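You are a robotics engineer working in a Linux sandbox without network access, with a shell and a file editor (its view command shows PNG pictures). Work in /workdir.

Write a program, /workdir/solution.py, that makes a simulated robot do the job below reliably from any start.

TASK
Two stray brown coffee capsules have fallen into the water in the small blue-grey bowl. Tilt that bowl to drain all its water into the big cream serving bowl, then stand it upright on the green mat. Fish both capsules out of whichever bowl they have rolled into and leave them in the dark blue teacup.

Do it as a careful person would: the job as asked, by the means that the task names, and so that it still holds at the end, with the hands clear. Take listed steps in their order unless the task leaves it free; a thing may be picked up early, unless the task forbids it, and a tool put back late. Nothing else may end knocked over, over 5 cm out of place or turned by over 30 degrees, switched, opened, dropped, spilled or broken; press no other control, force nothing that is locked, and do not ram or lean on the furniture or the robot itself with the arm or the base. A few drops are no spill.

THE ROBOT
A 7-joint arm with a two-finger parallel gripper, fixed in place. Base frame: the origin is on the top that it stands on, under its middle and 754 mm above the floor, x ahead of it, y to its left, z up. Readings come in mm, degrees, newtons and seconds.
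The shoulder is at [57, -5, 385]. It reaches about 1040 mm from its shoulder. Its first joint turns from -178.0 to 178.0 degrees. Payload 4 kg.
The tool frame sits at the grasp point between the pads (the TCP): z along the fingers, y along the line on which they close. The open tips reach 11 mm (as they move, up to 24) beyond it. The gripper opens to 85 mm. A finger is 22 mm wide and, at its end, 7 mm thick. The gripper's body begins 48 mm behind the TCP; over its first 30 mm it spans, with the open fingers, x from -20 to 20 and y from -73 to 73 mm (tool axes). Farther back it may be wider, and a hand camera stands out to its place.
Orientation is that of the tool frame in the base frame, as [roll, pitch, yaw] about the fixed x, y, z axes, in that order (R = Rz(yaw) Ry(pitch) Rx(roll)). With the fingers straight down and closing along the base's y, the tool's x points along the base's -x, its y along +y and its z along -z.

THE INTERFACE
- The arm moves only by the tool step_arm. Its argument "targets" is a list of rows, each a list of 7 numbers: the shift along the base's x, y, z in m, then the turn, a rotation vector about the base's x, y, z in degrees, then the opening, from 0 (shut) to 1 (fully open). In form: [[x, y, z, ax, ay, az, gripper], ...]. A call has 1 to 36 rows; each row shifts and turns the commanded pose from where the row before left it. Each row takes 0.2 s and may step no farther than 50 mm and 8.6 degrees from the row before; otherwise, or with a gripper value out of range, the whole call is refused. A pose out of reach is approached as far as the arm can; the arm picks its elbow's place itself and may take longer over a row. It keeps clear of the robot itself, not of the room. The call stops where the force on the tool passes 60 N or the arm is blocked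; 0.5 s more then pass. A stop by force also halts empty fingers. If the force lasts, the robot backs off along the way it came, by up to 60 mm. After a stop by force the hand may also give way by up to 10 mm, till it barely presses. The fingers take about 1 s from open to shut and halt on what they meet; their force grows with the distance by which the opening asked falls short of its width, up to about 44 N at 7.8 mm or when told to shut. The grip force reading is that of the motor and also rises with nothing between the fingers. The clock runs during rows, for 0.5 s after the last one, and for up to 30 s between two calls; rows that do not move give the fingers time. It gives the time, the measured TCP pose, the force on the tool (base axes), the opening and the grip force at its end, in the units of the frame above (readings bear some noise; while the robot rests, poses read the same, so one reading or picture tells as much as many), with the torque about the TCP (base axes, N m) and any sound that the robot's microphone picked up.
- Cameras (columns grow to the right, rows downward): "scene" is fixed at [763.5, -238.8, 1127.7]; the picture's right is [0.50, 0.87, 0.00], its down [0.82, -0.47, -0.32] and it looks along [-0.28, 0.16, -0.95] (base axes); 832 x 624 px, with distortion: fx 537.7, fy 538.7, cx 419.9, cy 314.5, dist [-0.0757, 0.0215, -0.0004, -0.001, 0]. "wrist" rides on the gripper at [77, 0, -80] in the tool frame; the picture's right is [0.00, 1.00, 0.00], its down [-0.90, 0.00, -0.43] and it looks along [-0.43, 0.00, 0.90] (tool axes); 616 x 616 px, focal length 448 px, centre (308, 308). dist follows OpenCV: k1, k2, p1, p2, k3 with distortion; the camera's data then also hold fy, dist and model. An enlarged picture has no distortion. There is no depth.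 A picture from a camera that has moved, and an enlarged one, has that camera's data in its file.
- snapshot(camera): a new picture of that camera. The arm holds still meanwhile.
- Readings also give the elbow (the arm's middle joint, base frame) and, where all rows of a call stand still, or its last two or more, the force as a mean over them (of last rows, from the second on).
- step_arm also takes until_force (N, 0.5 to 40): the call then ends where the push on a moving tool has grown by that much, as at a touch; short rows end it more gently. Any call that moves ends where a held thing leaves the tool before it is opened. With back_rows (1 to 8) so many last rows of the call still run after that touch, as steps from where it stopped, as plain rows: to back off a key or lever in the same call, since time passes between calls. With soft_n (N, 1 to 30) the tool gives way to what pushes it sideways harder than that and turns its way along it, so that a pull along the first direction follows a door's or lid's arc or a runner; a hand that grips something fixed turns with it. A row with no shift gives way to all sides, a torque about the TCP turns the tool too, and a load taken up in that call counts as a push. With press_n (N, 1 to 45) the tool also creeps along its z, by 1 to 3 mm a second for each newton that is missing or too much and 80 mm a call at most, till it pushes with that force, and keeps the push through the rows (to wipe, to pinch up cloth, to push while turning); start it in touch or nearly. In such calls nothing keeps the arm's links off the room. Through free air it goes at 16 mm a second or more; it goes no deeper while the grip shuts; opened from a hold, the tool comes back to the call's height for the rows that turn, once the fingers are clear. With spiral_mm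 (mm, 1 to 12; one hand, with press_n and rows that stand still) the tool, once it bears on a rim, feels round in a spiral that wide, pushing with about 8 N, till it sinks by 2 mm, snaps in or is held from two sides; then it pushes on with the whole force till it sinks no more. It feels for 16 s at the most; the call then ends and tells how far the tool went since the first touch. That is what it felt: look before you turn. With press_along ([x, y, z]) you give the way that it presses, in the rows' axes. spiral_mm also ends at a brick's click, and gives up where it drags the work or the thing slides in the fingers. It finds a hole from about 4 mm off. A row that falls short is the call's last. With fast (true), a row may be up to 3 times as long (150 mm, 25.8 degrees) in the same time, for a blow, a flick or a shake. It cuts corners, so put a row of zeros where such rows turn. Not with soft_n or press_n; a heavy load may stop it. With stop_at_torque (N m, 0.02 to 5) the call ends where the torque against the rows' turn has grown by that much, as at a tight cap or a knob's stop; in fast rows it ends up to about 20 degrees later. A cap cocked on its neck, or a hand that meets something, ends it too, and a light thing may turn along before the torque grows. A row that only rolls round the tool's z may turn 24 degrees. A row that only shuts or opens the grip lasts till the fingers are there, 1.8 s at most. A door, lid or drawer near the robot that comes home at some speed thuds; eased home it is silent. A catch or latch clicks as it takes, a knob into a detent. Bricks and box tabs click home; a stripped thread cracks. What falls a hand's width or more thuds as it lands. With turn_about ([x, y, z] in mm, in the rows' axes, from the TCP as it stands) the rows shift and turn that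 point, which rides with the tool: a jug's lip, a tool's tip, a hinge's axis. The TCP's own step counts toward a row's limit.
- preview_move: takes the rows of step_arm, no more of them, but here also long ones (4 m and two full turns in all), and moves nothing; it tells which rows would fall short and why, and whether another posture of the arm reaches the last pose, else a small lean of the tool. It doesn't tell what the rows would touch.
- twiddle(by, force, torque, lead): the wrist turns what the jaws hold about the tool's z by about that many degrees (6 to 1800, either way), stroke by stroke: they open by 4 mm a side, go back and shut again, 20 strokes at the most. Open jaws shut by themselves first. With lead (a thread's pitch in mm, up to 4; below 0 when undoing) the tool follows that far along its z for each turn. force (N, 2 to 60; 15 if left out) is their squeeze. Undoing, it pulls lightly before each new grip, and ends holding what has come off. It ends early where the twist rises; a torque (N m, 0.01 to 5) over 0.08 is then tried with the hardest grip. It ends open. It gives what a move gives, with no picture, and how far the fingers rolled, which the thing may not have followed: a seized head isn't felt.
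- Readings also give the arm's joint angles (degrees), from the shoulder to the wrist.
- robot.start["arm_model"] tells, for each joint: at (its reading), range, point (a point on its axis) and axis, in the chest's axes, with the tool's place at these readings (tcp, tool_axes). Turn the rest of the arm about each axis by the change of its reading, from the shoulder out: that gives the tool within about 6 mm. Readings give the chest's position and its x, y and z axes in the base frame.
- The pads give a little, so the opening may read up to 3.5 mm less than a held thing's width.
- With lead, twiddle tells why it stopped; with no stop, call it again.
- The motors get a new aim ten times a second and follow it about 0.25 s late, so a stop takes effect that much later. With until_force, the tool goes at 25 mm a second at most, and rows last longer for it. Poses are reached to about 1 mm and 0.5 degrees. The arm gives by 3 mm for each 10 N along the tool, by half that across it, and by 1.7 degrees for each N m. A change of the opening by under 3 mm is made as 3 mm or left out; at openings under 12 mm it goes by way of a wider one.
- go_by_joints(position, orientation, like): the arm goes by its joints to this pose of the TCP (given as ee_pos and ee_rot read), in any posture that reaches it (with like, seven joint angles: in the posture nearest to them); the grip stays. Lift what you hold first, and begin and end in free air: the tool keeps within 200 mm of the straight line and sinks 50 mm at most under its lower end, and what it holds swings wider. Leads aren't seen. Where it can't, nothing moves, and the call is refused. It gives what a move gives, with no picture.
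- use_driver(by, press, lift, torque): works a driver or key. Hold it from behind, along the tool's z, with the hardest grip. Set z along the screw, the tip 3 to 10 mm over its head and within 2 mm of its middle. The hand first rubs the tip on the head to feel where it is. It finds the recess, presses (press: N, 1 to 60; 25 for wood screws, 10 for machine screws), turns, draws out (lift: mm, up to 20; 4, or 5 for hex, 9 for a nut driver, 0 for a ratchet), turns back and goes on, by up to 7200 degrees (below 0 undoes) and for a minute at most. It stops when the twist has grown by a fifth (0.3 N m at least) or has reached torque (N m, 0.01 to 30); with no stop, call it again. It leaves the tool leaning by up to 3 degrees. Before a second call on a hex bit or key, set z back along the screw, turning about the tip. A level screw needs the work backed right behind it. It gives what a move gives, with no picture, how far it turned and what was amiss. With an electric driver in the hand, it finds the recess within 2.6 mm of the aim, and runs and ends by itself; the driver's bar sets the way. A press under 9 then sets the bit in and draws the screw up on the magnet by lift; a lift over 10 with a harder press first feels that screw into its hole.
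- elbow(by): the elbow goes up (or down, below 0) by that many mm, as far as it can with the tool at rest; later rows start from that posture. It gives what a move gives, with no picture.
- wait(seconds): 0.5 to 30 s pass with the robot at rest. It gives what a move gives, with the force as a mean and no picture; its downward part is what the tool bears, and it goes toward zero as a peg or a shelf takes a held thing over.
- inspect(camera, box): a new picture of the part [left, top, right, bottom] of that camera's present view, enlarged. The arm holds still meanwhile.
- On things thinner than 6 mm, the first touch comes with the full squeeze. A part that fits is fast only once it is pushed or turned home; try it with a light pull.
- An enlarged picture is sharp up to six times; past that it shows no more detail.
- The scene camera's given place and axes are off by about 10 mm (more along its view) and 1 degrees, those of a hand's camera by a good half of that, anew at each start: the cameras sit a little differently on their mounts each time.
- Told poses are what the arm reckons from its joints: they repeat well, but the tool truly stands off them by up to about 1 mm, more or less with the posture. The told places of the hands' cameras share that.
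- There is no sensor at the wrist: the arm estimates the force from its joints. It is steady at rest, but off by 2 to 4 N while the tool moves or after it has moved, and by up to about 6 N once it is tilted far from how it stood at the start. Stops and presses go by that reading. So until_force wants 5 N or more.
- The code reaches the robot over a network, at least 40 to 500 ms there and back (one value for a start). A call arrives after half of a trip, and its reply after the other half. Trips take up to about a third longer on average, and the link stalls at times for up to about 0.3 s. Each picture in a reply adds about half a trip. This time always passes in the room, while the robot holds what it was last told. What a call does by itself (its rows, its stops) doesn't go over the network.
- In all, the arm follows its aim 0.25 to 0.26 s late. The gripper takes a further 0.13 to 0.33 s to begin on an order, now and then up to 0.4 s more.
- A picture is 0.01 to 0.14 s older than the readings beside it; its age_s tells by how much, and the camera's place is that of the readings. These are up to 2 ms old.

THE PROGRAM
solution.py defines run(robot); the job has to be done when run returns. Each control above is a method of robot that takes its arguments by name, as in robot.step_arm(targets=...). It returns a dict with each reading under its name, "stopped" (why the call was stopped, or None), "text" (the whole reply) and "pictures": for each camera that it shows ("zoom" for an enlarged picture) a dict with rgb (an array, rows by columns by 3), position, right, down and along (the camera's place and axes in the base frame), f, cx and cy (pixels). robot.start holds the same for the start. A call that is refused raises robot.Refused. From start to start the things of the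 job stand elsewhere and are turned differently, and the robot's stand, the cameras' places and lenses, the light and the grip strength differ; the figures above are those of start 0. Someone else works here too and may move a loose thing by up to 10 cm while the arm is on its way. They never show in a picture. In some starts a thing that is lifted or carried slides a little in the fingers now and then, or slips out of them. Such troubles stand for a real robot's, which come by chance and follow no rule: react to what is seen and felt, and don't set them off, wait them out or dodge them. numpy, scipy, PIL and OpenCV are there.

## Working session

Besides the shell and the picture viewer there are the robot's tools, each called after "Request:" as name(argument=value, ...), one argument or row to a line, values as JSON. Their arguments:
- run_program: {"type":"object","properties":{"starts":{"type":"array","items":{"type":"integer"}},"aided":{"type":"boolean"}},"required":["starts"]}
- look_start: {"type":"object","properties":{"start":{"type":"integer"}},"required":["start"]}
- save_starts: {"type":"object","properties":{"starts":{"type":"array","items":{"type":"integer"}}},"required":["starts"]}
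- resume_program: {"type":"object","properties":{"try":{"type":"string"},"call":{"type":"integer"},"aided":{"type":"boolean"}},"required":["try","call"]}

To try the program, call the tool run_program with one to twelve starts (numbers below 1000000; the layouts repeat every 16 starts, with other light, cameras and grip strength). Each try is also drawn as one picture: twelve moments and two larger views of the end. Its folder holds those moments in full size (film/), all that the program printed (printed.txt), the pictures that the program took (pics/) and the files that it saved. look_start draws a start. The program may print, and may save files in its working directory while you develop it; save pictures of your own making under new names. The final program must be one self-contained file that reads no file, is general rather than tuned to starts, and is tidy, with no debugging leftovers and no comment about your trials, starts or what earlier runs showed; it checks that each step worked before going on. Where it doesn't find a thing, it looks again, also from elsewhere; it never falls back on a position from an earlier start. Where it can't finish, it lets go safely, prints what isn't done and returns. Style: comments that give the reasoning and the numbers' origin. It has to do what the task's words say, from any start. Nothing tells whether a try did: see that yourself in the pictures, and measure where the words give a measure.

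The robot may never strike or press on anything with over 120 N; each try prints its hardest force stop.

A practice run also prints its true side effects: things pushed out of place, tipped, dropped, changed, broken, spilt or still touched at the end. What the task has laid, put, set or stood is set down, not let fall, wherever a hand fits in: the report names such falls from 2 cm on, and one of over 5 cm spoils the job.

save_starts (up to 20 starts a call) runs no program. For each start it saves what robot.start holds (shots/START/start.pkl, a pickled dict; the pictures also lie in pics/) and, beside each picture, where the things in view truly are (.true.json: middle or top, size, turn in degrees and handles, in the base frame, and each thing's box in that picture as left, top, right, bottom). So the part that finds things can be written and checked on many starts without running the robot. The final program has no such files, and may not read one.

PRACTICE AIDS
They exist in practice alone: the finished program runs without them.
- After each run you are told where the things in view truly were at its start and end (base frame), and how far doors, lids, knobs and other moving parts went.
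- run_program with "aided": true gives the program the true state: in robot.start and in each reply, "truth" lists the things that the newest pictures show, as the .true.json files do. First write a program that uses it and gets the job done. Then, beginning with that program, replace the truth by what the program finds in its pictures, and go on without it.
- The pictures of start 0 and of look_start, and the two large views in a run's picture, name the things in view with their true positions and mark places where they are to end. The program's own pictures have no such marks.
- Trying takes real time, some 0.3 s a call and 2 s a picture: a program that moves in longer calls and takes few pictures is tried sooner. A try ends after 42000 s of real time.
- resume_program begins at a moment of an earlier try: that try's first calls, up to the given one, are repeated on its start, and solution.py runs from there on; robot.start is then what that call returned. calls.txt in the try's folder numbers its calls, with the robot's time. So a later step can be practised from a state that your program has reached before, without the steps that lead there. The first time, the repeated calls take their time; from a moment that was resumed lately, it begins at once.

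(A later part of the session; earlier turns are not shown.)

```bash
cd /workdir && wc -l src/*.py && cat src/10_base.py src/20_rims.py
```

```text
  216 src/10_base.py
  153 src/20_rims.py
  180 src/25_capsules.py
   91 src/28_hand.py
   96 src/30_hold.py
  122 src/40_arm.py
  333 src/50_job.py
 1191 total
"""Drain the small bowl into the serving bowl, stand it on the mat, and put both
coffee capsules into the blue teacup.

The scene camera finds the things roughly. The hand camera measures them, after it
has been calibrated on the rims themselves. The small bowl is pinched by its wall
and tilted about its lip. Each capsule is fitted with a model in two pictures, taken
with a hand pose that clears the bowl, and lowered into the cup. Lengths are in mm,
angles in degrees and forces in N, in the base frame unless said otherwise.
"""
from contextlib import suppress
from dataclasses import dataclass, replace
from functools import cache, cached_property
from itertools import product

import cv2
import numpy as np
from scipy import ndimage, optimize
from scipy.spatial.transform import Rotation

# ---------------------------------------------------------------- the robot
SHOULDER = np.array([60.0, 0.0, 385.0])
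WRIST_TO_TCP = 309.5        # from the arm model
# Shoulder to wrist is 735 with the arm straight and 243 with the elbow folded.
# Near either end the arm tracks badly, so poses are planned within these bounds.
STRETCH_MIN, STRETCH_MAX = 285.0, 715.0
OPEN_WIDTH = 85.0
CAMERA_IN_TOOL = np.array([77.0, 0.0, -80.0])
# A line of sight (tool axes) a little above the picture's middle, clear of the fingers.
SIGHT_IN_TOOL = np.array([-0.36, 0.0, 0.933])
# Fingers down and the camera on the far side: the last joint is then at mid-range.
HAND_DOWN = np.diag([1.0, -1.0, -1.0])
UP = np.array([0.0, 0.0, 1.0])


# ---------------------------------------------------------------- the things
@dataclass(frozen=True)
class Kind:
    """A round vessel: the outside as measured in pictures, the inside by touch."""
    name: str
    radius: float       # of the rim's bright edge
    height: float       # of that edge over the foot
    inside: tuple       # (radius, height) along the inner surface, from middle to rim
    levels: tuple       # the lowest and highest that a capsule's middle lies or floats in it

    @cached_property
    def gap_map(self):
        """Signed distance from the china by height (rows) and radius (columns), in 1 mm
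        cells. All between the inner surface and the table counts as china."""
        z, r = np.mgrid[:300, :300]
        radii, heights = np.array(self.inside).T
        solid = (z <= np.interp(r, radii, heights)) & (r <= self.radius + 1) | (z == 0)
        return np.where(solid, 1 - ndimage.distance_transform_edt(solid),
                        ndimage.distance_transform_edt(~solid))


SMALL = Kind("small bowl", 85.0, 59.5, ((0, 6), (56, 6), (70, 21), (79, 61)), (19, 28))
SERVING = Kind("serving bowl", 124.6, 100.0,
               ((0, 8), (52, 8), (83, 33), (95, 45), (108, 66), (119, 100)), (27, 39))
CUP = Kind("blue teacup", 43.1, 62.0,
           ((0, 7), (20, 7), (27, 16), (33, 28), (37, 40), (39.5, 62)), (19, 62))
MAT_SIZE, MAT_THICKNESS = np.array([290.0, 215.0]), 6.0
TABLE_GUESS = -5.0          # the robot's foot is a few mm over the top; measured later
WORK_AREA = (np.array([100.0, -400.0]), np.array([1150.0, 600.0]))   # what the arm reaches


@dataclass(frozen=True)
class Vessel:
    kind: Kind
    foot: np.ndarray    # the middle of its underside

    @property
    def rim(self):
        return self.foot + UP * self.kind.height

    def around(self, margin):
        return self.foot[:2] - margin, self.foot[:2] + margin

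    def distance(self, points):
        """How far points are from it or from what it stands on; below 0 inside."""
        local = points - self.foot
        return ndimage.map_coordinates(self.kind.gap_map, [local[..., 2], norm(local[..., :2])],
                                       order=1, mode="nearest") + np.minimum(local[..., 2], 0)


class Unfinished(Exception):
    """The job cannot go on; the text says why."""


class Mishap(Unfinished):
    """A step went wrong in a way that a new look and a new attempt may mend."""


class Lost(Mishap):
    def __init__(self, kind):
        super().__init__(f"the {kind.name} was not where it had been seen")


# ---------------------------------------------------------------- geometry
def turn(axis, degrees):
    return Rotation.from_euler(axis, degrees, degrees=True).as_matrix()


def norm(v):
    return np.linalg.norm(v, axis=-1)


def heading(v):
    return np.degrees(np.arctan2(v[1], v[0]))


def flat(degrees):
    """Level unit vectors with the given headings."""
    a = np.radians(degrees)
    return np.stack([np.cos(a), np.sin(a), np.zeros_like(a)], axis=-1)


def angle_between(a, b):
    return np.degrees(np.arccos(np.clip(a @ b, -1, 1)))


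def shoulder_to_wrist(tcp, rot):
    return tcp - WRIST_TO_TCP * rot[:, 2] - SHOULDER


def in_reach(tcp, rot):
    return STRETCH_MIN <= norm(shoulder_to_wrist(tcp, rot)) <= STRETCH_MAX


def within_reach(place, rot, offset=np.zeros(3)):
    """The pose that puts a point of the tool at a place, leant only as far as reach demands."""
    sideways = flat(heading(place - SHOULDER) - 90)
    for lean in sorted(range(-40, 61, 2), key=abs):
        leant = Rotation.from_rotvec(lean * sideways, degrees=True).as_matrix() @ rot
        if in_reach(place - leant @ offset, leant):
            return place - leant @ offset, leant
    raise Unfinished("a place is out of reach")


def hand_at(place, lean, roll):
    """Tool axes over a place: fingers leaning away from the robot, rolled about their line."""
    return turn("z", heading(place - SHOULDER)) @ turn("y", -lean) @ turn("z", roll) @ HAND_DOWN


def level_grid(low, high, z, pitch):
    """Points of a level plane; rows run along y and columns along x."""
    x, y = np.meshgrid(np.arange(low[0], high[0], pitch), np.arange(low[1], high[1], pitch))
    return np.stack([x, y, np.full_like(x, z)], axis=-1)


# ---------------------------------------------------------------- pictures
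class View:
    """A picture with its camera. The columns of axes are right, down and along."""

    def __init__(self, camera, picture, mount_error):
        self.camera = camera
        self.picture = picture
        self.rgb = cv2.GaussianBlur(np.asarray(picture["rgb"], np.float32), (0, 0), 0.7)
        self.position, self.axes = self.mounted(mount_error)
        self.calibrated = mount_error.any()
        self.focal = np.array([picture["f"], picture.get("fy", picture["f"])])
        self.centre = np.array([picture["cx"], picture["cy"]]) - 0.5    # as array indices
        self.distortion = picture.get("dist")

    def mounted(self, error):
        """The told place and axes, corrected by a shift and a turn in the camera's axes."""
        axes = np.column_stack([self.picture[k] for k in ("right", "down", "along")])
        return (self.picture["position"] + axes @ error[:3],
                axes @ Rotation.from_rotvec(error[3:], degrees=True).as_matrix())

    def project(self, points):
        local = (points - self.position) @ self.axes
        xy = np.clip(local[..., :2] / np.maximum(local[..., 2:], 1.0), -3, 3)
        if self.distortion is not None:
            k1, k2, p1, p2, k3 = self.distortion
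            x, y = xy[..., 0], xy[..., 1]
            r2 = x * x + y * y
            gain = 1 + r2 * (k1 + r2 * (k2 + r2 * k3))
            xy = np.stack([x * gain + 2 * p1 * x * y + p2 * (r2 + 2 * x * x),
                           y * gain + 2 * p2 * x * y + p1 * (r2 + 2 * y * y)], axis=-1)
        return xy * self.focal + self.centre

    def pixel_size(self, point):
        return norm(point - self.position) / self.focal[0]

    def sample(self, layer, points):
        """A picture-sized layer's values at a 2-D array of points; NaN outside the picture."""
        pixels = self.project(points).astype(np.float32)
        return cv2.remap(layer.astype(np.float32), pixels, None, cv2.INTER_LINEAR,
                         borderMode=cv2.BORDER_CONSTANT, borderValue=(np.nan,) * 4)

    @cached_property
    def whiteness(self):
        """China is bright in all colours; wood, mat, napkin and blue glaze each lack one.
        The root evens out edges in light and in shade."""
        return np.sqrt(self.rgb.min(axis=2) + 4)

    @cached_property
    def green(self):
        red, green, blue = np.moveaxis(self.rgb, 2, 0)
        return (green > 1.12 * red + 1) & (green > 1.25 * blue + 2)

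    @cached_property
    def paleness(self):
        """Green over red: about 0.9 on china, in light or shade, and 0.45 on a capsule."""
        return (self.rgb[..., 1] + 2) / (self.rgb[..., 0] + 2)


def best_fit(score, bounds, population=15, rounds=50):
    """The parameters within bounds that score highest; score takes one set in each row."""
    result = optimize.differential_evolution(
        lambda x: -score(x.T), bounds, popsize=population, maxiter=rounds, tol=1e-3, seed=0,
        strategy="randtobest1bin", recombination=0.9, vectorized=True, updating="deferred",
        polish=False)
    return result.x, -result.fun


# ---------------------------------------------------------------- finding rims and the mat
RIM_SPOKES = flat(np.arange(0.0, 360.0, 3.0))
GLARE = 0.65                # pixels by which blur moves a bright edge outward


@dataclass
class Sighting:
    """A rim as one picture shows it."""
    view: View
    vessel: Vessel
    radius: float
    points: np.ndarray      # edge points that lie on the fitted circle

    @property
    def share(self):
        return len(self.points) / len(RIM_SPOKES)


def edge_points(view, centre, spokes, radius, slack):
    """On each spoke, the sharpest outward fall of whiteness within slack of the radius."""
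    step = 0.25
    radii = np.arange(radius - slack - 1, radius + slack + 1 + step, step)
    profile = view.sample(view.whiteness, centre + spokes[:, None] * radii[:, None])
    pixel = view.pixel_size(centre)
    fall = -ndimage.gaussian_filter1d(profile, 0.5 * pixel / step, order=1, mode="nearest")
    fall = np.where(np.isnan(profile).any(axis=1, keepdims=True), 0, fall) * pixel / step
    best = fall.argmax(axis=1)
    # Grain gives falls of up to 0.15 a pixel; a peak at the window's end is no peak.
    good = (fall.max(axis=1) > 0.2) & (best > 1) & (best < len(radii) - 2)
    return (centre + spokes * radii[best, None])[good]


def trace_rim(view, vessel, radius):
    """Fits a level circle to the rim edge near a guess that is good to about 3 mm."""
    circle = np.array([*vessel.rim[:2], radius])
    pixel = view.pixel_size(vessel.rim)
    # Hand-thrown rims are round to about 1 mm.
    tolerance = 1.0 + 0.4 * pixel
    for slack in (3 + pixel, 1 + pixel):
        points = edge_points(view, np.array([*circle[:2], vessel.rim[2]]), RIM_SPOKES,
                             circle[2], slack)
        if len(points) < 12:
            return Sighting(view, vessel, radius, points[:0])
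        fit = optimize.least_squares(lambda c: norm(points[:, :2] - c[:2]) - c[2], circle,
                                     loss="cauchy", f_scale=tolerance / 2)
        circle = fit.x
    found = replace(vessel, foot=np.array([*circle[:2], vessel.foot[2]]))
    return Sighting(view, found, circle[2], points[np.abs(fit.fun) < tolerance])


def rims_in(view, kind, floor, area, least_share):
    """Circles of this kind's size, bright inside, with their middle in the area and at least
    that share of their edge seen. The best seen comes first."""
    low, high = area
    pitch = 2.0
    border = pitch * np.ceil((kind.radius * 1.05 + 5) / pitch)
    grid = level_grid(low - border, high + border, floor + kind.height, pitch)
    plan = cv2.GaussianBlur(view.sample(view.whiteness, grid), (5, 5), 0.8)
    gy, gx = np.nan_to_num(np.gradient(plan))
    # Faint and strong edges vote nearly alike, so shadows do not matter.
    strength = np.hypot(gx, gy) / (np.hypot(gx, gy) + 0.25)
    direction = np.arctan2(-gy, -gx)
    n = int(border / pitch)
    y, x = np.mgrid[-n:n + 1, -n:n + 1] * pitch
    # The camera's height error makes a rim look up to 6 % larger or smaller.
    radii = kind.radius * np.array([0.95, 0.975, 1.0, 1.025, 1.05])
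    votes = []
    for radius in radii:
        ring = np.exp(-0.5 * ((np.hypot(x, y) - radius) / 1.2) ** 2)
        ring /= 2 * ring.sum()
        # Two harmonics of the angle between edge and ring: only well aligned edges count.
        votes.append(sum(cv2.filter2D(strength * wave(k * direction), -1,
                                      ring * wave(k * np.arctan2(y, x)))
                         for k in (1, 3) for wave in (np.cos, np.sin))[n:-n, n:-n])
    best, size = np.max(votes, axis=0), np.argmax(votes, axis=0)
    rows, columns = np.nonzero((best == ndimage.maximum_filter(best, 11)) & (best > 0.12))
    order = np.argsort(-best[rows, columns])[:10]
    found = [trace_rim(view, Vessel(kind, np.array([*grid[r + n, c + n, :2], floor])),
                       radii[size[r, c]]) for r, c in zip(rows[order], columns[order])]
    tolerance = 1.5 + kind.radius * (0.02 if view.calibrated else 0.06)
    found = [s for s in found if s.share >= least_share and abs(s.radius - kind.radius) < tolerance]
    return sorted(found, key=lambda s: -s.share)


def blue_area(view, vessel):
    """Square mm of blue glaze seen round a rim, out to where a handle would end."""
    radii = vessel.kind.radius + np.arange(-5, 30)
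    colours = view.sample(view.rgb, vessel.rim + RIM_SPOKES[:, None] * radii[:, None])
    # The white lip tells the colour cast of lamp and camera.
    white = np.nanmedian(colours[:, :4], axis=(0, 1)) + 1
    if white[2] < 0.4 * white[0] + 10:      # too brown or dark for china
        return 0.0
    red, _, blue = np.moveaxis(colours * white[0] / white, 2, 0)
    return np.sum((blue > 1.6 * red + 10) * radii) * 2 * np.pi / len(RIM_SPOKES)


def find_vessel(view, kind, table):
    """The sighting of this kind anywhere on the table, or None."""
    # Chance edges make up to 0.4 of a circle.
    found = rims_in(view, kind, table, WORK_AREA, 0.45)
    if kind is CUP:
        # The other cup, the jug and the sugar bowl are as wide, but have no blue on them.
        blue = [blue_area(view, s.vessel) for s in found]
        found = [s for s, b in zip(found, blue) if b > max(30, 0.6 * max(blue))]
    return found[0] if found else None


def find_mat(view, table):
    """The middle of the mat's top, or None if its whole extent does not show."""
    pitch = 2.0
    grid = level_grid(WORK_AREA[0] - 100, WORK_AREA[1], table + MAT_THICKNESS, pitch)
    green = ndimage.binary_opening(view.sample(view.green, grid) > 0.5, iterations=2)
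    # Closing bridges the pale line that runs round the mat.
    labels, count = ndimage.label(ndimage.binary_closing(green, iterations=3))
    if count == 0:
        return None
    largest = 1 + np.argmax(np.bincount(labels.ravel())[1:])
    middle, size, _ = cv2.minAreaRect(grid[labels == largest][:, :2].astype(np.float32))
    if np.abs(np.sort(size)[::-1] - MAT_SIZE).max() > 20:
        return None
    return np.array([*middle, table + MAT_THICKNESS])


# ---------------------------------------------------------------- calibrating the cameras
def calibrate(sightings):
    """Fits both cameras' mounts, the table's height and the rims' places to all sightings.

    The mounts are off by up to 15 mm, too much for a capsule. Rims seen from several
    hand poses agree only for the right mount. Returns the mounts' errors by camera, the
    table's height, and each sighting's misfit.
    """
    cameras = ("wrist", "scene")
    guesses = {s.vessel.kind: s.vessel.foot[:2] for s in sightings}
    kinds = list(guesses)
    # The stated errors of the mounts: three shifts and three turns for each camera.
    spread = np.repeat([6.0, 0.6, 12.0, 1.0], 3)

    def misfits(x):
        for s in sightings:
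            view, kind = s.view, s.vessel.kind
            position, axes = view.mounted(x[:12].reshape(2, 6)[cameras.index(view.camera)])
            rays = (s.points - view.position) @ view.axes @ axes.T
            rays *= (x[12] + kind.height - position[2]) / rays[:, 2:]
            middle = x[13:].reshape(-1, 2)[kinds.index(kind)]
            glare = GLARE * norm(rays) / view.focal[0]
            yield norm((position + rays)[:, :2] - middle) - kind.radius - glare

    start = np.concatenate([np.zeros(12), [TABLE_GUESS], *guesses.values()])
    x = optimize.least_squares(lambda x: np.concatenate([*misfits(x), 3 * x[:12] / spread]),
                               start).x
    return (dict(zip(cameras, x[:12].reshape(2, 6))), x[12],
            [np.sqrt(np.mean(m ** 2)) for m in misfits(x)])
```

```bash
cd /workdir && cat src/25_capsules.py src/28_hand.py src/30_hold.py
```

```text
# ---------------------------------------------------------------- finding capsules
# A capsule is a cone 27 long with a thin flange at its wide end, shut by a pale foil.
HALF_LENGTH, NARROW_RADIUS, WIDE_RADIUS = 13.5, 11.8, 15.0
FLANGE_RADIUS, FOIL_RADIUS = 18.5, 16.0
LOOK_DISTANCE = 270.0       # from there the hand camera just takes in the serving bowl
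PATCH_PITCH = 1.5
PATCH = np.array([uv for uv in product(np.arange(-24, 25, PATCH_PITCH), repeat=2)
                  if np.hypot(*uv) < 25], np.float32)       # covers a capsule at any angle


def capsule_edges(centres, axes):
    """For each pose, points round the flange and round the narrow end: what it rests on."""
    first = np.cross(axes, [0.01, 0.02, 1.0])
    first /= norm(first)[:, None]
    ring = RIM_SPOKES[::10, :2] @ np.stack([first, np.cross(axes, first)], axis=1)
    end = HALF_LENGTH * axes[:, None]
    return centres[:, None] + np.hstack([end + FLANGE_RADIUS * ring, NARROW_RADIUS * ring - end])


@dataclass(frozen=True, eq=False)
class Capsule:
    centre: np.ndarray
    axis: np.ndarray        # toward the foil

    @property
    def edges(self):
        return capsule_edges(self.centre[None], self.axis[None])[0]

    def distance(self, points):
        """Roughly how far points are from its surface; below 0 inside."""
        along = (points - self.centre) @ self.axis
        across = norm(points - self.centre - along[..., None] * self.axis)
        radius = np.interp(along, [-HALF_LENGTH, 9, HALF_LENGTH],
                           [NARROW_RADIUS, WIDE_RADIUS, FLANGE_RADIUS])
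        return np.maximum(np.abs(along) - HALF_LENGTH, across - radius)


@cache
def capsule_looks():
    """For each whole degree between axis and line of sight, over PATCH (first coordinate
    toward the foil): the distance outside the outline, and how brown it is (0 to 1)."""
    angle = np.radians(np.arange(181))[:, None]
    facing, sine = np.cos(angle), np.sin(angle) + 1e-6
    u, v = PATCH.T

    def outside_disc(at, radius):
        """The distance from the ellipse that a cross-section of the capsule shows."""
        squash = np.maximum(np.abs(facing), 0.04)
        w = (u - at * sine) / squash
        r = np.hypot(w, v) + 1e-6
        radius = radius / (1 - at * facing / LOOK_DISTANCE)     # the nearer end looks larger
        return (r - radius) * r / np.maximum(np.hypot(w / squash, v), r)

    at = np.clip(u / sine, -HALF_LENGTH, HALF_LENGTH)
    body = outside_disc(at, np.interp(at, [-HALF_LENGTH, HALF_LENGTH],
                                      [NARROW_RADIUS, WIDE_RADIUS]))
    outside = np.minimum(body, outside_disc(HALF_LENGTH, FLANGE_RADIUS))
    foil = np.clip(0.5 - outside_disc(HALF_LENGTH, FOIL_RADIUS) / PATCH_PITCH, 0, 1)
    brown = np.clip(0.5 - outside / PATCH_PITCH, 0, 1) - foil * (facing > 0.04)
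    return outside.astype(np.float32), brown.astype(np.float32)


def capsule_patches(view, centres, axes):
    """For each pose: the pixels of PATCH, and its two rows of capsule_looks."""
    sight = view.position - centres
    sight /= norm(sight)[:, None]
    facing = np.sum(axes * sight, axis=1)
    lengthwise = axes - facing[:, None] * sight
    lengthwise /= norm(lengthwise)[:, None] + 1e-9
    middle = view.project(centres)[:, None]
    steps = np.stack([lengthwise, np.cross(sight, lengthwise)], axis=1)
    pixels = middle + PATCH @ (view.project(centres[:, None] + steps) - middle)
    angle = np.round(np.degrees(np.arccos(np.clip(facing, -1, 1)))).astype(int)
    outside, brown = capsule_looks()
    return pixels.astype(np.float32), outside[angle], brown[angle]


def brown_evidence(view, vessel):
    """For each pixel in a vessel's opening: from 1 (capsule) to -1 (china). Elsewhere 0."""
    rim = view.project(vessel.rim + RIM_SPOKES * (vessel.kind.radius - 4))
    opening = cv2.fillPoly(np.zeros_like(view.paleness), [np.round(rim).astype(np.int32)], 1) > 0
    if not opening.any():
        return np.zeros_like(view.paleness)
    # Shade makes cream china a little browner, so compare with the china close by.
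    china = opening & (view.paleness > 0.8 * np.percentile(view.paleness[opening], 80))
    spread = 15 / view.pixel_size(vessel.foot)
    near = (cv2.GaussianBlur(view.paleness * china, (0, 0), spread)
            / (cv2.GaussianBlur(china.astype(np.float32), (0, 0), spread) + 1e-6))
    least = np.where(view.rgb[..., 0] > 245, -0.4, -1)      # glare may hide the colour
    return (np.clip((0.84 * near - view.paleness) / 0.08, least, 1) * opening).astype(np.float32)


def depth_in_brown(view, evidence, points):
    """How deep each of a 2-D array of points looks to lie in a brown patch or a foil's ring."""
    pixel = view.pixel_size(points.mean(axis=(0, 1)))
    labels, _ = ndimage.label(evidence > 0)
    brown = (np.bincount(labels.ravel())[labels] * pixel ** 2 > 15) & (labels > 0)  # no specks
    if not brown.any():
        return np.zeros(points.shape[:2])
    grown = ndimage.distance_transform_edt(~brown) * pixel < FLANGE_RADIUS
    depth = np.maximum(ndimage.distance_transform_edt(grown) * pixel - FLANGE_RADIUS, 0)
    return np.nan_to_num(view.sample(depth, points))


def fit_capsule(views, evidence, near, ground):
    """The capsule near a point that explains most evidence, and that area (square mm)."""
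    def axes_of(x):
        tilt = np.radians(x[:, 4:])
        return flat(x[:, 3]) * np.sin(tilt) + UP * np.cos(tilt)

    def score(x):
        centres, axes, total = x[:, :3], axes_of(x), 0.0
        for view, layer in zip(views, evidence):
            pixels, outside, brown = capsule_patches(view, centres, axes)
            seen = cv2.remap(layer, pixels, None, cv2.INTER_LINEAR)
            # Brown on the foil or just outside the outline speaks against the pose.
            stray = (np.clip(3 - outside, 0, 1) - brown) * np.maximum(seen, 0)
            total = total + np.sum(brown * seen - 0.3 * stray, axis=1)
        sunk = np.maximum(-2 - ground.distance(capsule_edges(centres, axes)).min(axis=1), 0)
        return total * PATCH_PITCH ** 2 / len(views) - 40 * sunk

    box = [(c - 13, c + 13) for c in near[:2]] + [ground.foot[2] + np.array(ground.kind.levels)]
    # Foil up and foil down look too unlike for one search to get from one to the other.
    x, area = max((best_fit(score, box + [(-200, 200), tilts], 14, 50)
                   for tilts in ((0, 35), (35, 90), (90, 145), (145, 180))),
                  key=lambda fit: fit[1])
    return Capsule(x[:3], axes_of(x[None])[0]), area


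def without_capsule(views, evidence, capsule):
    """The evidence with what this capsule covers made neutral."""
    rest = []
    for view, layer in zip(views, evidence):
        pixels, outside, _ = capsule_patches(view, capsule.centre[None], capsule.axis[None])
        hull = cv2.convexHull(np.round(pixels[outside < 1.5]).astype(np.int32))
        rest.append(cv2.fillConvexPoly(layer.copy(), hull, 0))
    return rest


def capsules_in(views, vessel, most):
    """Up to so many capsules that lie or float in a vessel."""
    lowest, highest = vessel.foot[2] + np.array(vessel.kind.levels)
    places = np.vstack([level_grid(*vessel.around(vessel.kind.radius - 10), z, 2.0)
                        for z in np.arange(lowest + 2, highest + 8, 4)])    # its top shows most
    evidence = [brown_evidence(view, vessel) for view in views]
    capsules, rest = [], evidence
    for _ in range(most + 2):
        # A capsule's middle is a place that lies deep in brown in all views.
        depth = np.mean([depth_in_brown(*pair, places) for pair in zip(views, rest)], axis=0)
        if len(capsules) == most or depth.max() < 4:
            break
        capsule, area = fit_capsule(views, rest, places.reshape(-1, 3)[depth.argmax()], vessel)
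        # The least that a capsule shows is its flange's ring, 270 square mm if sharp.
        if area > 100:
            capsules.append(capsule)
        rest = without_capsule(views, rest, capsule)
    if len(capsules) == 2 and norm(capsules[0].centre - capsules[1].centre) < 50:
        # Neighbours merge in the pictures: fit each again with the other one left out.
        for i in (0, 1):
            rest = without_capsule(views, evidence, capsules[1 - i])
            capsules[i] = fit_capsule(views, rest, capsules[i].centre, vessel)[0]
    return capsules


def new_patches(before, after, table):
    """The middles of capsule-sized patches in which two scene pictures differ. On brown wood
    its colour hardly tells a capsule, but the change does."""
    pitch = 2.0
    grid = level_grid(*WORK_AREA, table + HALF_LENGTH, pitch)
    change = cv2.GaussianBlur(np.sqrt(after.rgb + 4) - np.sqrt(before.rgb + 4), (0, 0), 1)
    # Grain changes the root of the brightness by up to 0.3.
    changed = after.sample(np.abs(change).max(axis=2), grid) > 0.6
    changed = ndimage.binary_fill_holes(ndimage.binary_closing(changed, iterations=2))
    labels, count = ndimage.label(ndimage.binary_opening(changed, iterations=4))
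    patches = [grid[labels == label] for label in range(1, count + 1)]
    # A capsule covers 750 to 1100 square mm, and its shadow as much again at the most.
    return [p.mean(axis=0) for p in patches if 500 < len(p) * pitch ** 2 < 2400]


# ---------------------------------------------------------------- room for the hand
def tip_reach(width):
    """How far the tips stand beyond the TCP: 24 shut and 11 open, swinging on 57 mm links."""
    return np.sqrt(57 ** 2 - (width / 2 - 5.5) ** 2) - 33


@cache
def hand_points(width):
    """Points that fill the hand at this opening (tool frame), as measured in pictures of it."""
    half, tip = width / 2, tip_reach(width)
    finger = [((-11, 11), (half, half + 7), (tip - 38, tip)),               # pad
              ((-8, 8), (half + 7, half + 13), (tip - 42, tip - 7)),        # its back
              ((-18, 18), (half, half + 15), (tip - 52, tip - 40)),         # knuckle
              ((-14, 14), (half + 15, half + 31), (tip - 70, tip - 45))]    # link
    body = [((-20, 20), (0, 73), (-90, -48)), ((-38, 38), (0, 42), (-160, -80)),
            ((60, 100), (0, 22), (-115, -78)), ((-54, -32), (0, 17), (-120, -82))]
    points = np.array([p for boxes, pitch in ((finger, 8), (body, 20)) for box in boxes
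                       for p in product(*(np.linspace(a, b, 1 + int(np.ceil((b - a) / pitch)))
                                          for a, b in box))])
    return np.vstack([points, points * [1, -1, 1]])


def gap(things, points):
    return min((thing.distance(points).min() for thing in things), default=np.inf)


def grasp_postures(capsule, tried):
    """Tool axes for a capsule with their costs, best first. A cost of 3 weighs as much as a
    mm of missing room. It is best not to shut again along a line that was tried in vain."""
    angles = np.array(list(product(range(-20, 56, 5), range(-90, 91, 6), (0, -12, 12))))
    rots = hand_at(capsule.centre, angles[:, :1], angles[:, 1:2]) @ turn("x", angles[:, 2:])
    closing = rots[:, :, 1]
    # Across the cone is the surest hold, end to end the next; aslant it may pop out.
    slant = np.abs(90 - angle_between(closing, capsule.axis))
    costs = (np.minimum(slant, 105 - slant) ** 2 / 30 + np.abs(angles) @ [0.2, 0.02, 0.2]
             + sum(8 * (closing @ line) ** 8 for line in tried))
    return [(costs[i], rots[i]) for i in np.argsort(costs)]


def plan_grasp(capsule, postures, fixed, loose):
    """Tool pose and opening to take a capsule, or None. The hand must clear the fixed things
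    and should clear the loose ones."""
    best, best_cost = None, np.inf
    for posture, rot in postures:
        # Beside the flange the pads lie on the body, which makes the hand narrower in the cup.
        # With the flange on top they meet it early, and need not go so deep.
        axis = capsule.axis @ rot
        aim = np.array([-3 * axis[0], 0, 6 * min(axis[2], 0) - tip_reach(30)])
        # How far the tips pass the capsule's middle, how wide they come, and how off-centre.
        for depth, opening, aside in product((13, 10, 7, 4), (62, 54, 46), (0, -4, 4)):
            cost = posture + (13 - depth) ** 2 / 6 + (62 - opening) ** 2 / 60 + 0.8 * abs(aside)
            if cost >= best_cost:
                continue
            tcp = capsule.centre + rot @ (aim + [0, aside, depth])
            if not in_reach(tcp, rot):
                continue
            coming = np.vstack([hand_points(opening) - back * UP for back in (0, 20, 45)])
            coming, shut = (tcp + p @ rot.T for p in (coming, hand_points(28)))
            room = min(gap(fixed, coming), gap(fixed, shut))
            cost += 3 * max(4 - room, 0) + 3 * max(3 - gap(loose, coming), 0)
            cost += 1.5 * max(1 - gap(loose, shut), 0)
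            if room > 1 and cost < best_cost:
                best, best_cost = (tcp, rot, opening), cost
    return best


def plan_release(held, opening, cup, fixed, inside):
    """The tool pose that brings a held capsule (tool frame) lowest in the cup on a way straight
    down, with the opened hand clear of the fixed things and of the capsules inside."""
    best, best_cost = None, np.inf
    hand = hand_points(round(opening))
    flange, end = np.split(held.edges, 2)
    load = np.vstack([hand, flange, end, (flange + end) / 2])
    # A capsule reaches 23 from its middle and may sit 8 off in the fingers: only within 6
    # of the cup's middle does it surely miss the rim.
    for lean, roll, aside in product(range(0, 51, 4), range(-90, 91, 30), (0, -6, 6)):
        rot = hand_at(cup.foot, lean, roll)
        posture = 0.1 * lean + 0.03 * abs(roll) + 0.2 * abs(aside)
        base = cup.foot + aside * flat(heading(rot[:, 0])) - rot @ held.centre
        for height in range(74, 22, -2):
            tcp = base + UP * height
            points = tcp + load @ rot.T
            if gap([cup], points) < 2 or gap(inside, points) < 1 or gap(fixed, points) < 6:
                break
            if height + posture < best_cost and in_reach(tcp, rot):
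                best, best_cost = (tcp, rot), height + posture
    if best is None:
        raise Mishap("the hand has no room at the teacup")
    return best


# ---------------------------------------------------------------- holding the small bowl
WALL_OPENING = 34.0         # 14 of play on either side of the wall
CARRY_HEIGHT = 190.0        # of the rim over the table: the foot is 30 over the serving bowl
LOADED_OVERHANG = 640.0     # with the wrist 700 out, the shoulder cannot lift the full bowl
# Rings round the rim, the foot of the wall and the base, from the rim's middle.
BOWL_OUTSIDE = np.vstack([radius * RIM_SPOKES + z * UP for radius, z in
                          ((85, 0), (81, -19), (76, -38), (66, -52), (56, -60), (28, -60))])


@dataclass(frozen=True)
class Hold:
    """The held bowl in the tool frame: its rim's middle, and its axes (x to the lip, z up)."""
    middle: np.ndarray
    axes: np.ndarray

    def tool_pose(self, middle, axes):
        rot = axes @ self.axes.T
        return middle - rot @ self.middle, rot


def planned_hold():
    """The wall pinched a quarter turn from the lip, so that no water runs over the hand and
    the camera ends up on top. The wall leans by 13.5 and tops out 81 from the middle. The
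    tips go 38 down it, nearly all of its straight part, against the water's leverage."""
    rot = turn("z", 180) @ turn("x", -13.5) @ HAND_DOWN
    tcp = np.array([0.0, -81.0, 0.0]) + (38 - tip_reach(5)) * rot[:, 2]
    return Hold(-rot.T @ tcp, rot.T)


def bowl_grasp(bowl, others):
    """The tool pose to take the bowl: on its left as the robot sees it, or as near that as
    there is room. Its near side is too close to the base for the wrist."""
    for swing in sorted(range(-100, 41, 10), key=abs):
        way = heading(bowl.foot - SHOULDER) + 180 + swing
        tcp, rot = planned_hold().tool_pose(bowl.rim, turn("z", way))
        if (in_reach(tcp, rot) and in_reach(tcp - 70 * rot[:, 2], rot)
                and gap(others, tcp + hand_points(WALL_OPENING) @ rot.T) > 10):
            return tcp, rot
    raise Unfinished("the hand has no room at the small bowl")


def measure_hold(views, tcp, rot):
    """How the bowl sits now. Between flat pads it can shift two ways and swivel."""
    planned = planned_hold()
    spokes = RIM_SPOKES @ planned.axes.T

    def moved(x):
        swivel = turn("y", x[:, 2:])
        return swivel @ planned.middle + x[:, :2] @ [[1, 0, 0], [0, 0, 1]], swivel

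    def score(x):
        middles, swivel = moved(x)
        middles, outward = tcp + middles @ rot.T, spokes @ np.swapaxes(swivel, 1, 2) @ rot.T
        total = 0.0
        for view in views:
            pixel = view.pixel_size(middles[0])
            inner, outer = (view.sample(view.whiteness, middles[:, None] + outward * (
                SMALL.radius + GLARE * pixel + side * (1 + pixel))) for side in (-1, 1))
            total = total + np.nansum(np.tanh(np.maximum(inner - outer, 0) / 4), axis=1)
        # Where the pictures leave it open, prefer the hold as planned.
        return total - np.sum((x / [10, 15, 4]) ** 2, axis=1) ** 0.5 * 2

    x, _ = best_fit(score, [(-20, 20), (-4, 32), (-25, 25)], 60, 40)
    middles, swivel = moved(x[None])
    return Hold(middles[0], swivel[0] @ planned.axes)


def overhang(pose):
    """How far out from the shoulder the wrist stands, on the level."""
    return norm(shoulder_to_wrist(*pose)[:2])


def pour_pose(hold, serving, tilt, room):
    """The tool pose that holds the lip over the serving bowl at this tilt: as low as keeps
    that much room between the bowls, for a short stream, but not under the big one's rim."""
    outward = heading(serving.foot - SHOULDER)
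    # The wrist can stay 150 short of the lip. If that is not enough, pour into the near half.
    nearer = np.clip(norm((serving.foot - SHOULDER)[:2]) - 150 - LOADED_OVERHANG, 0, 65)
    poses = []
    # Pouring to the right and a little toward the robot keeps the wrist at mid-range and
    # off the laid part of the table. Swing from that only as far as the load demands.
    for swing in sorted(range(-30, 61, 3), key=abs):
        way = outward - 115 + swing
        axes = turn("z", way) @ turn("y", tilt)
        # The stream lands about 40 beyond the lip, and so within 70 of the middle.
        lip = serving.rim + (15 - 0.4 * nearer) * flat(way) - nearer * flat(outward)
        middle = lip - SMALL.radius * axes[:, 0]
        while gap([serving], middle + BOWL_OUTSIDE @ axes.T) < room:
            middle += 2 * UP
        poses.append(hold.tool_pose(middle, axes))
        if overhang(poses[-1]) <= LOADED_OVERHANG:
            break
    pose = min(poses, key=overhang)
    if not in_reach(*pose):
        raise Unfinished("the serving bowl is out of reach")
    return pose
```

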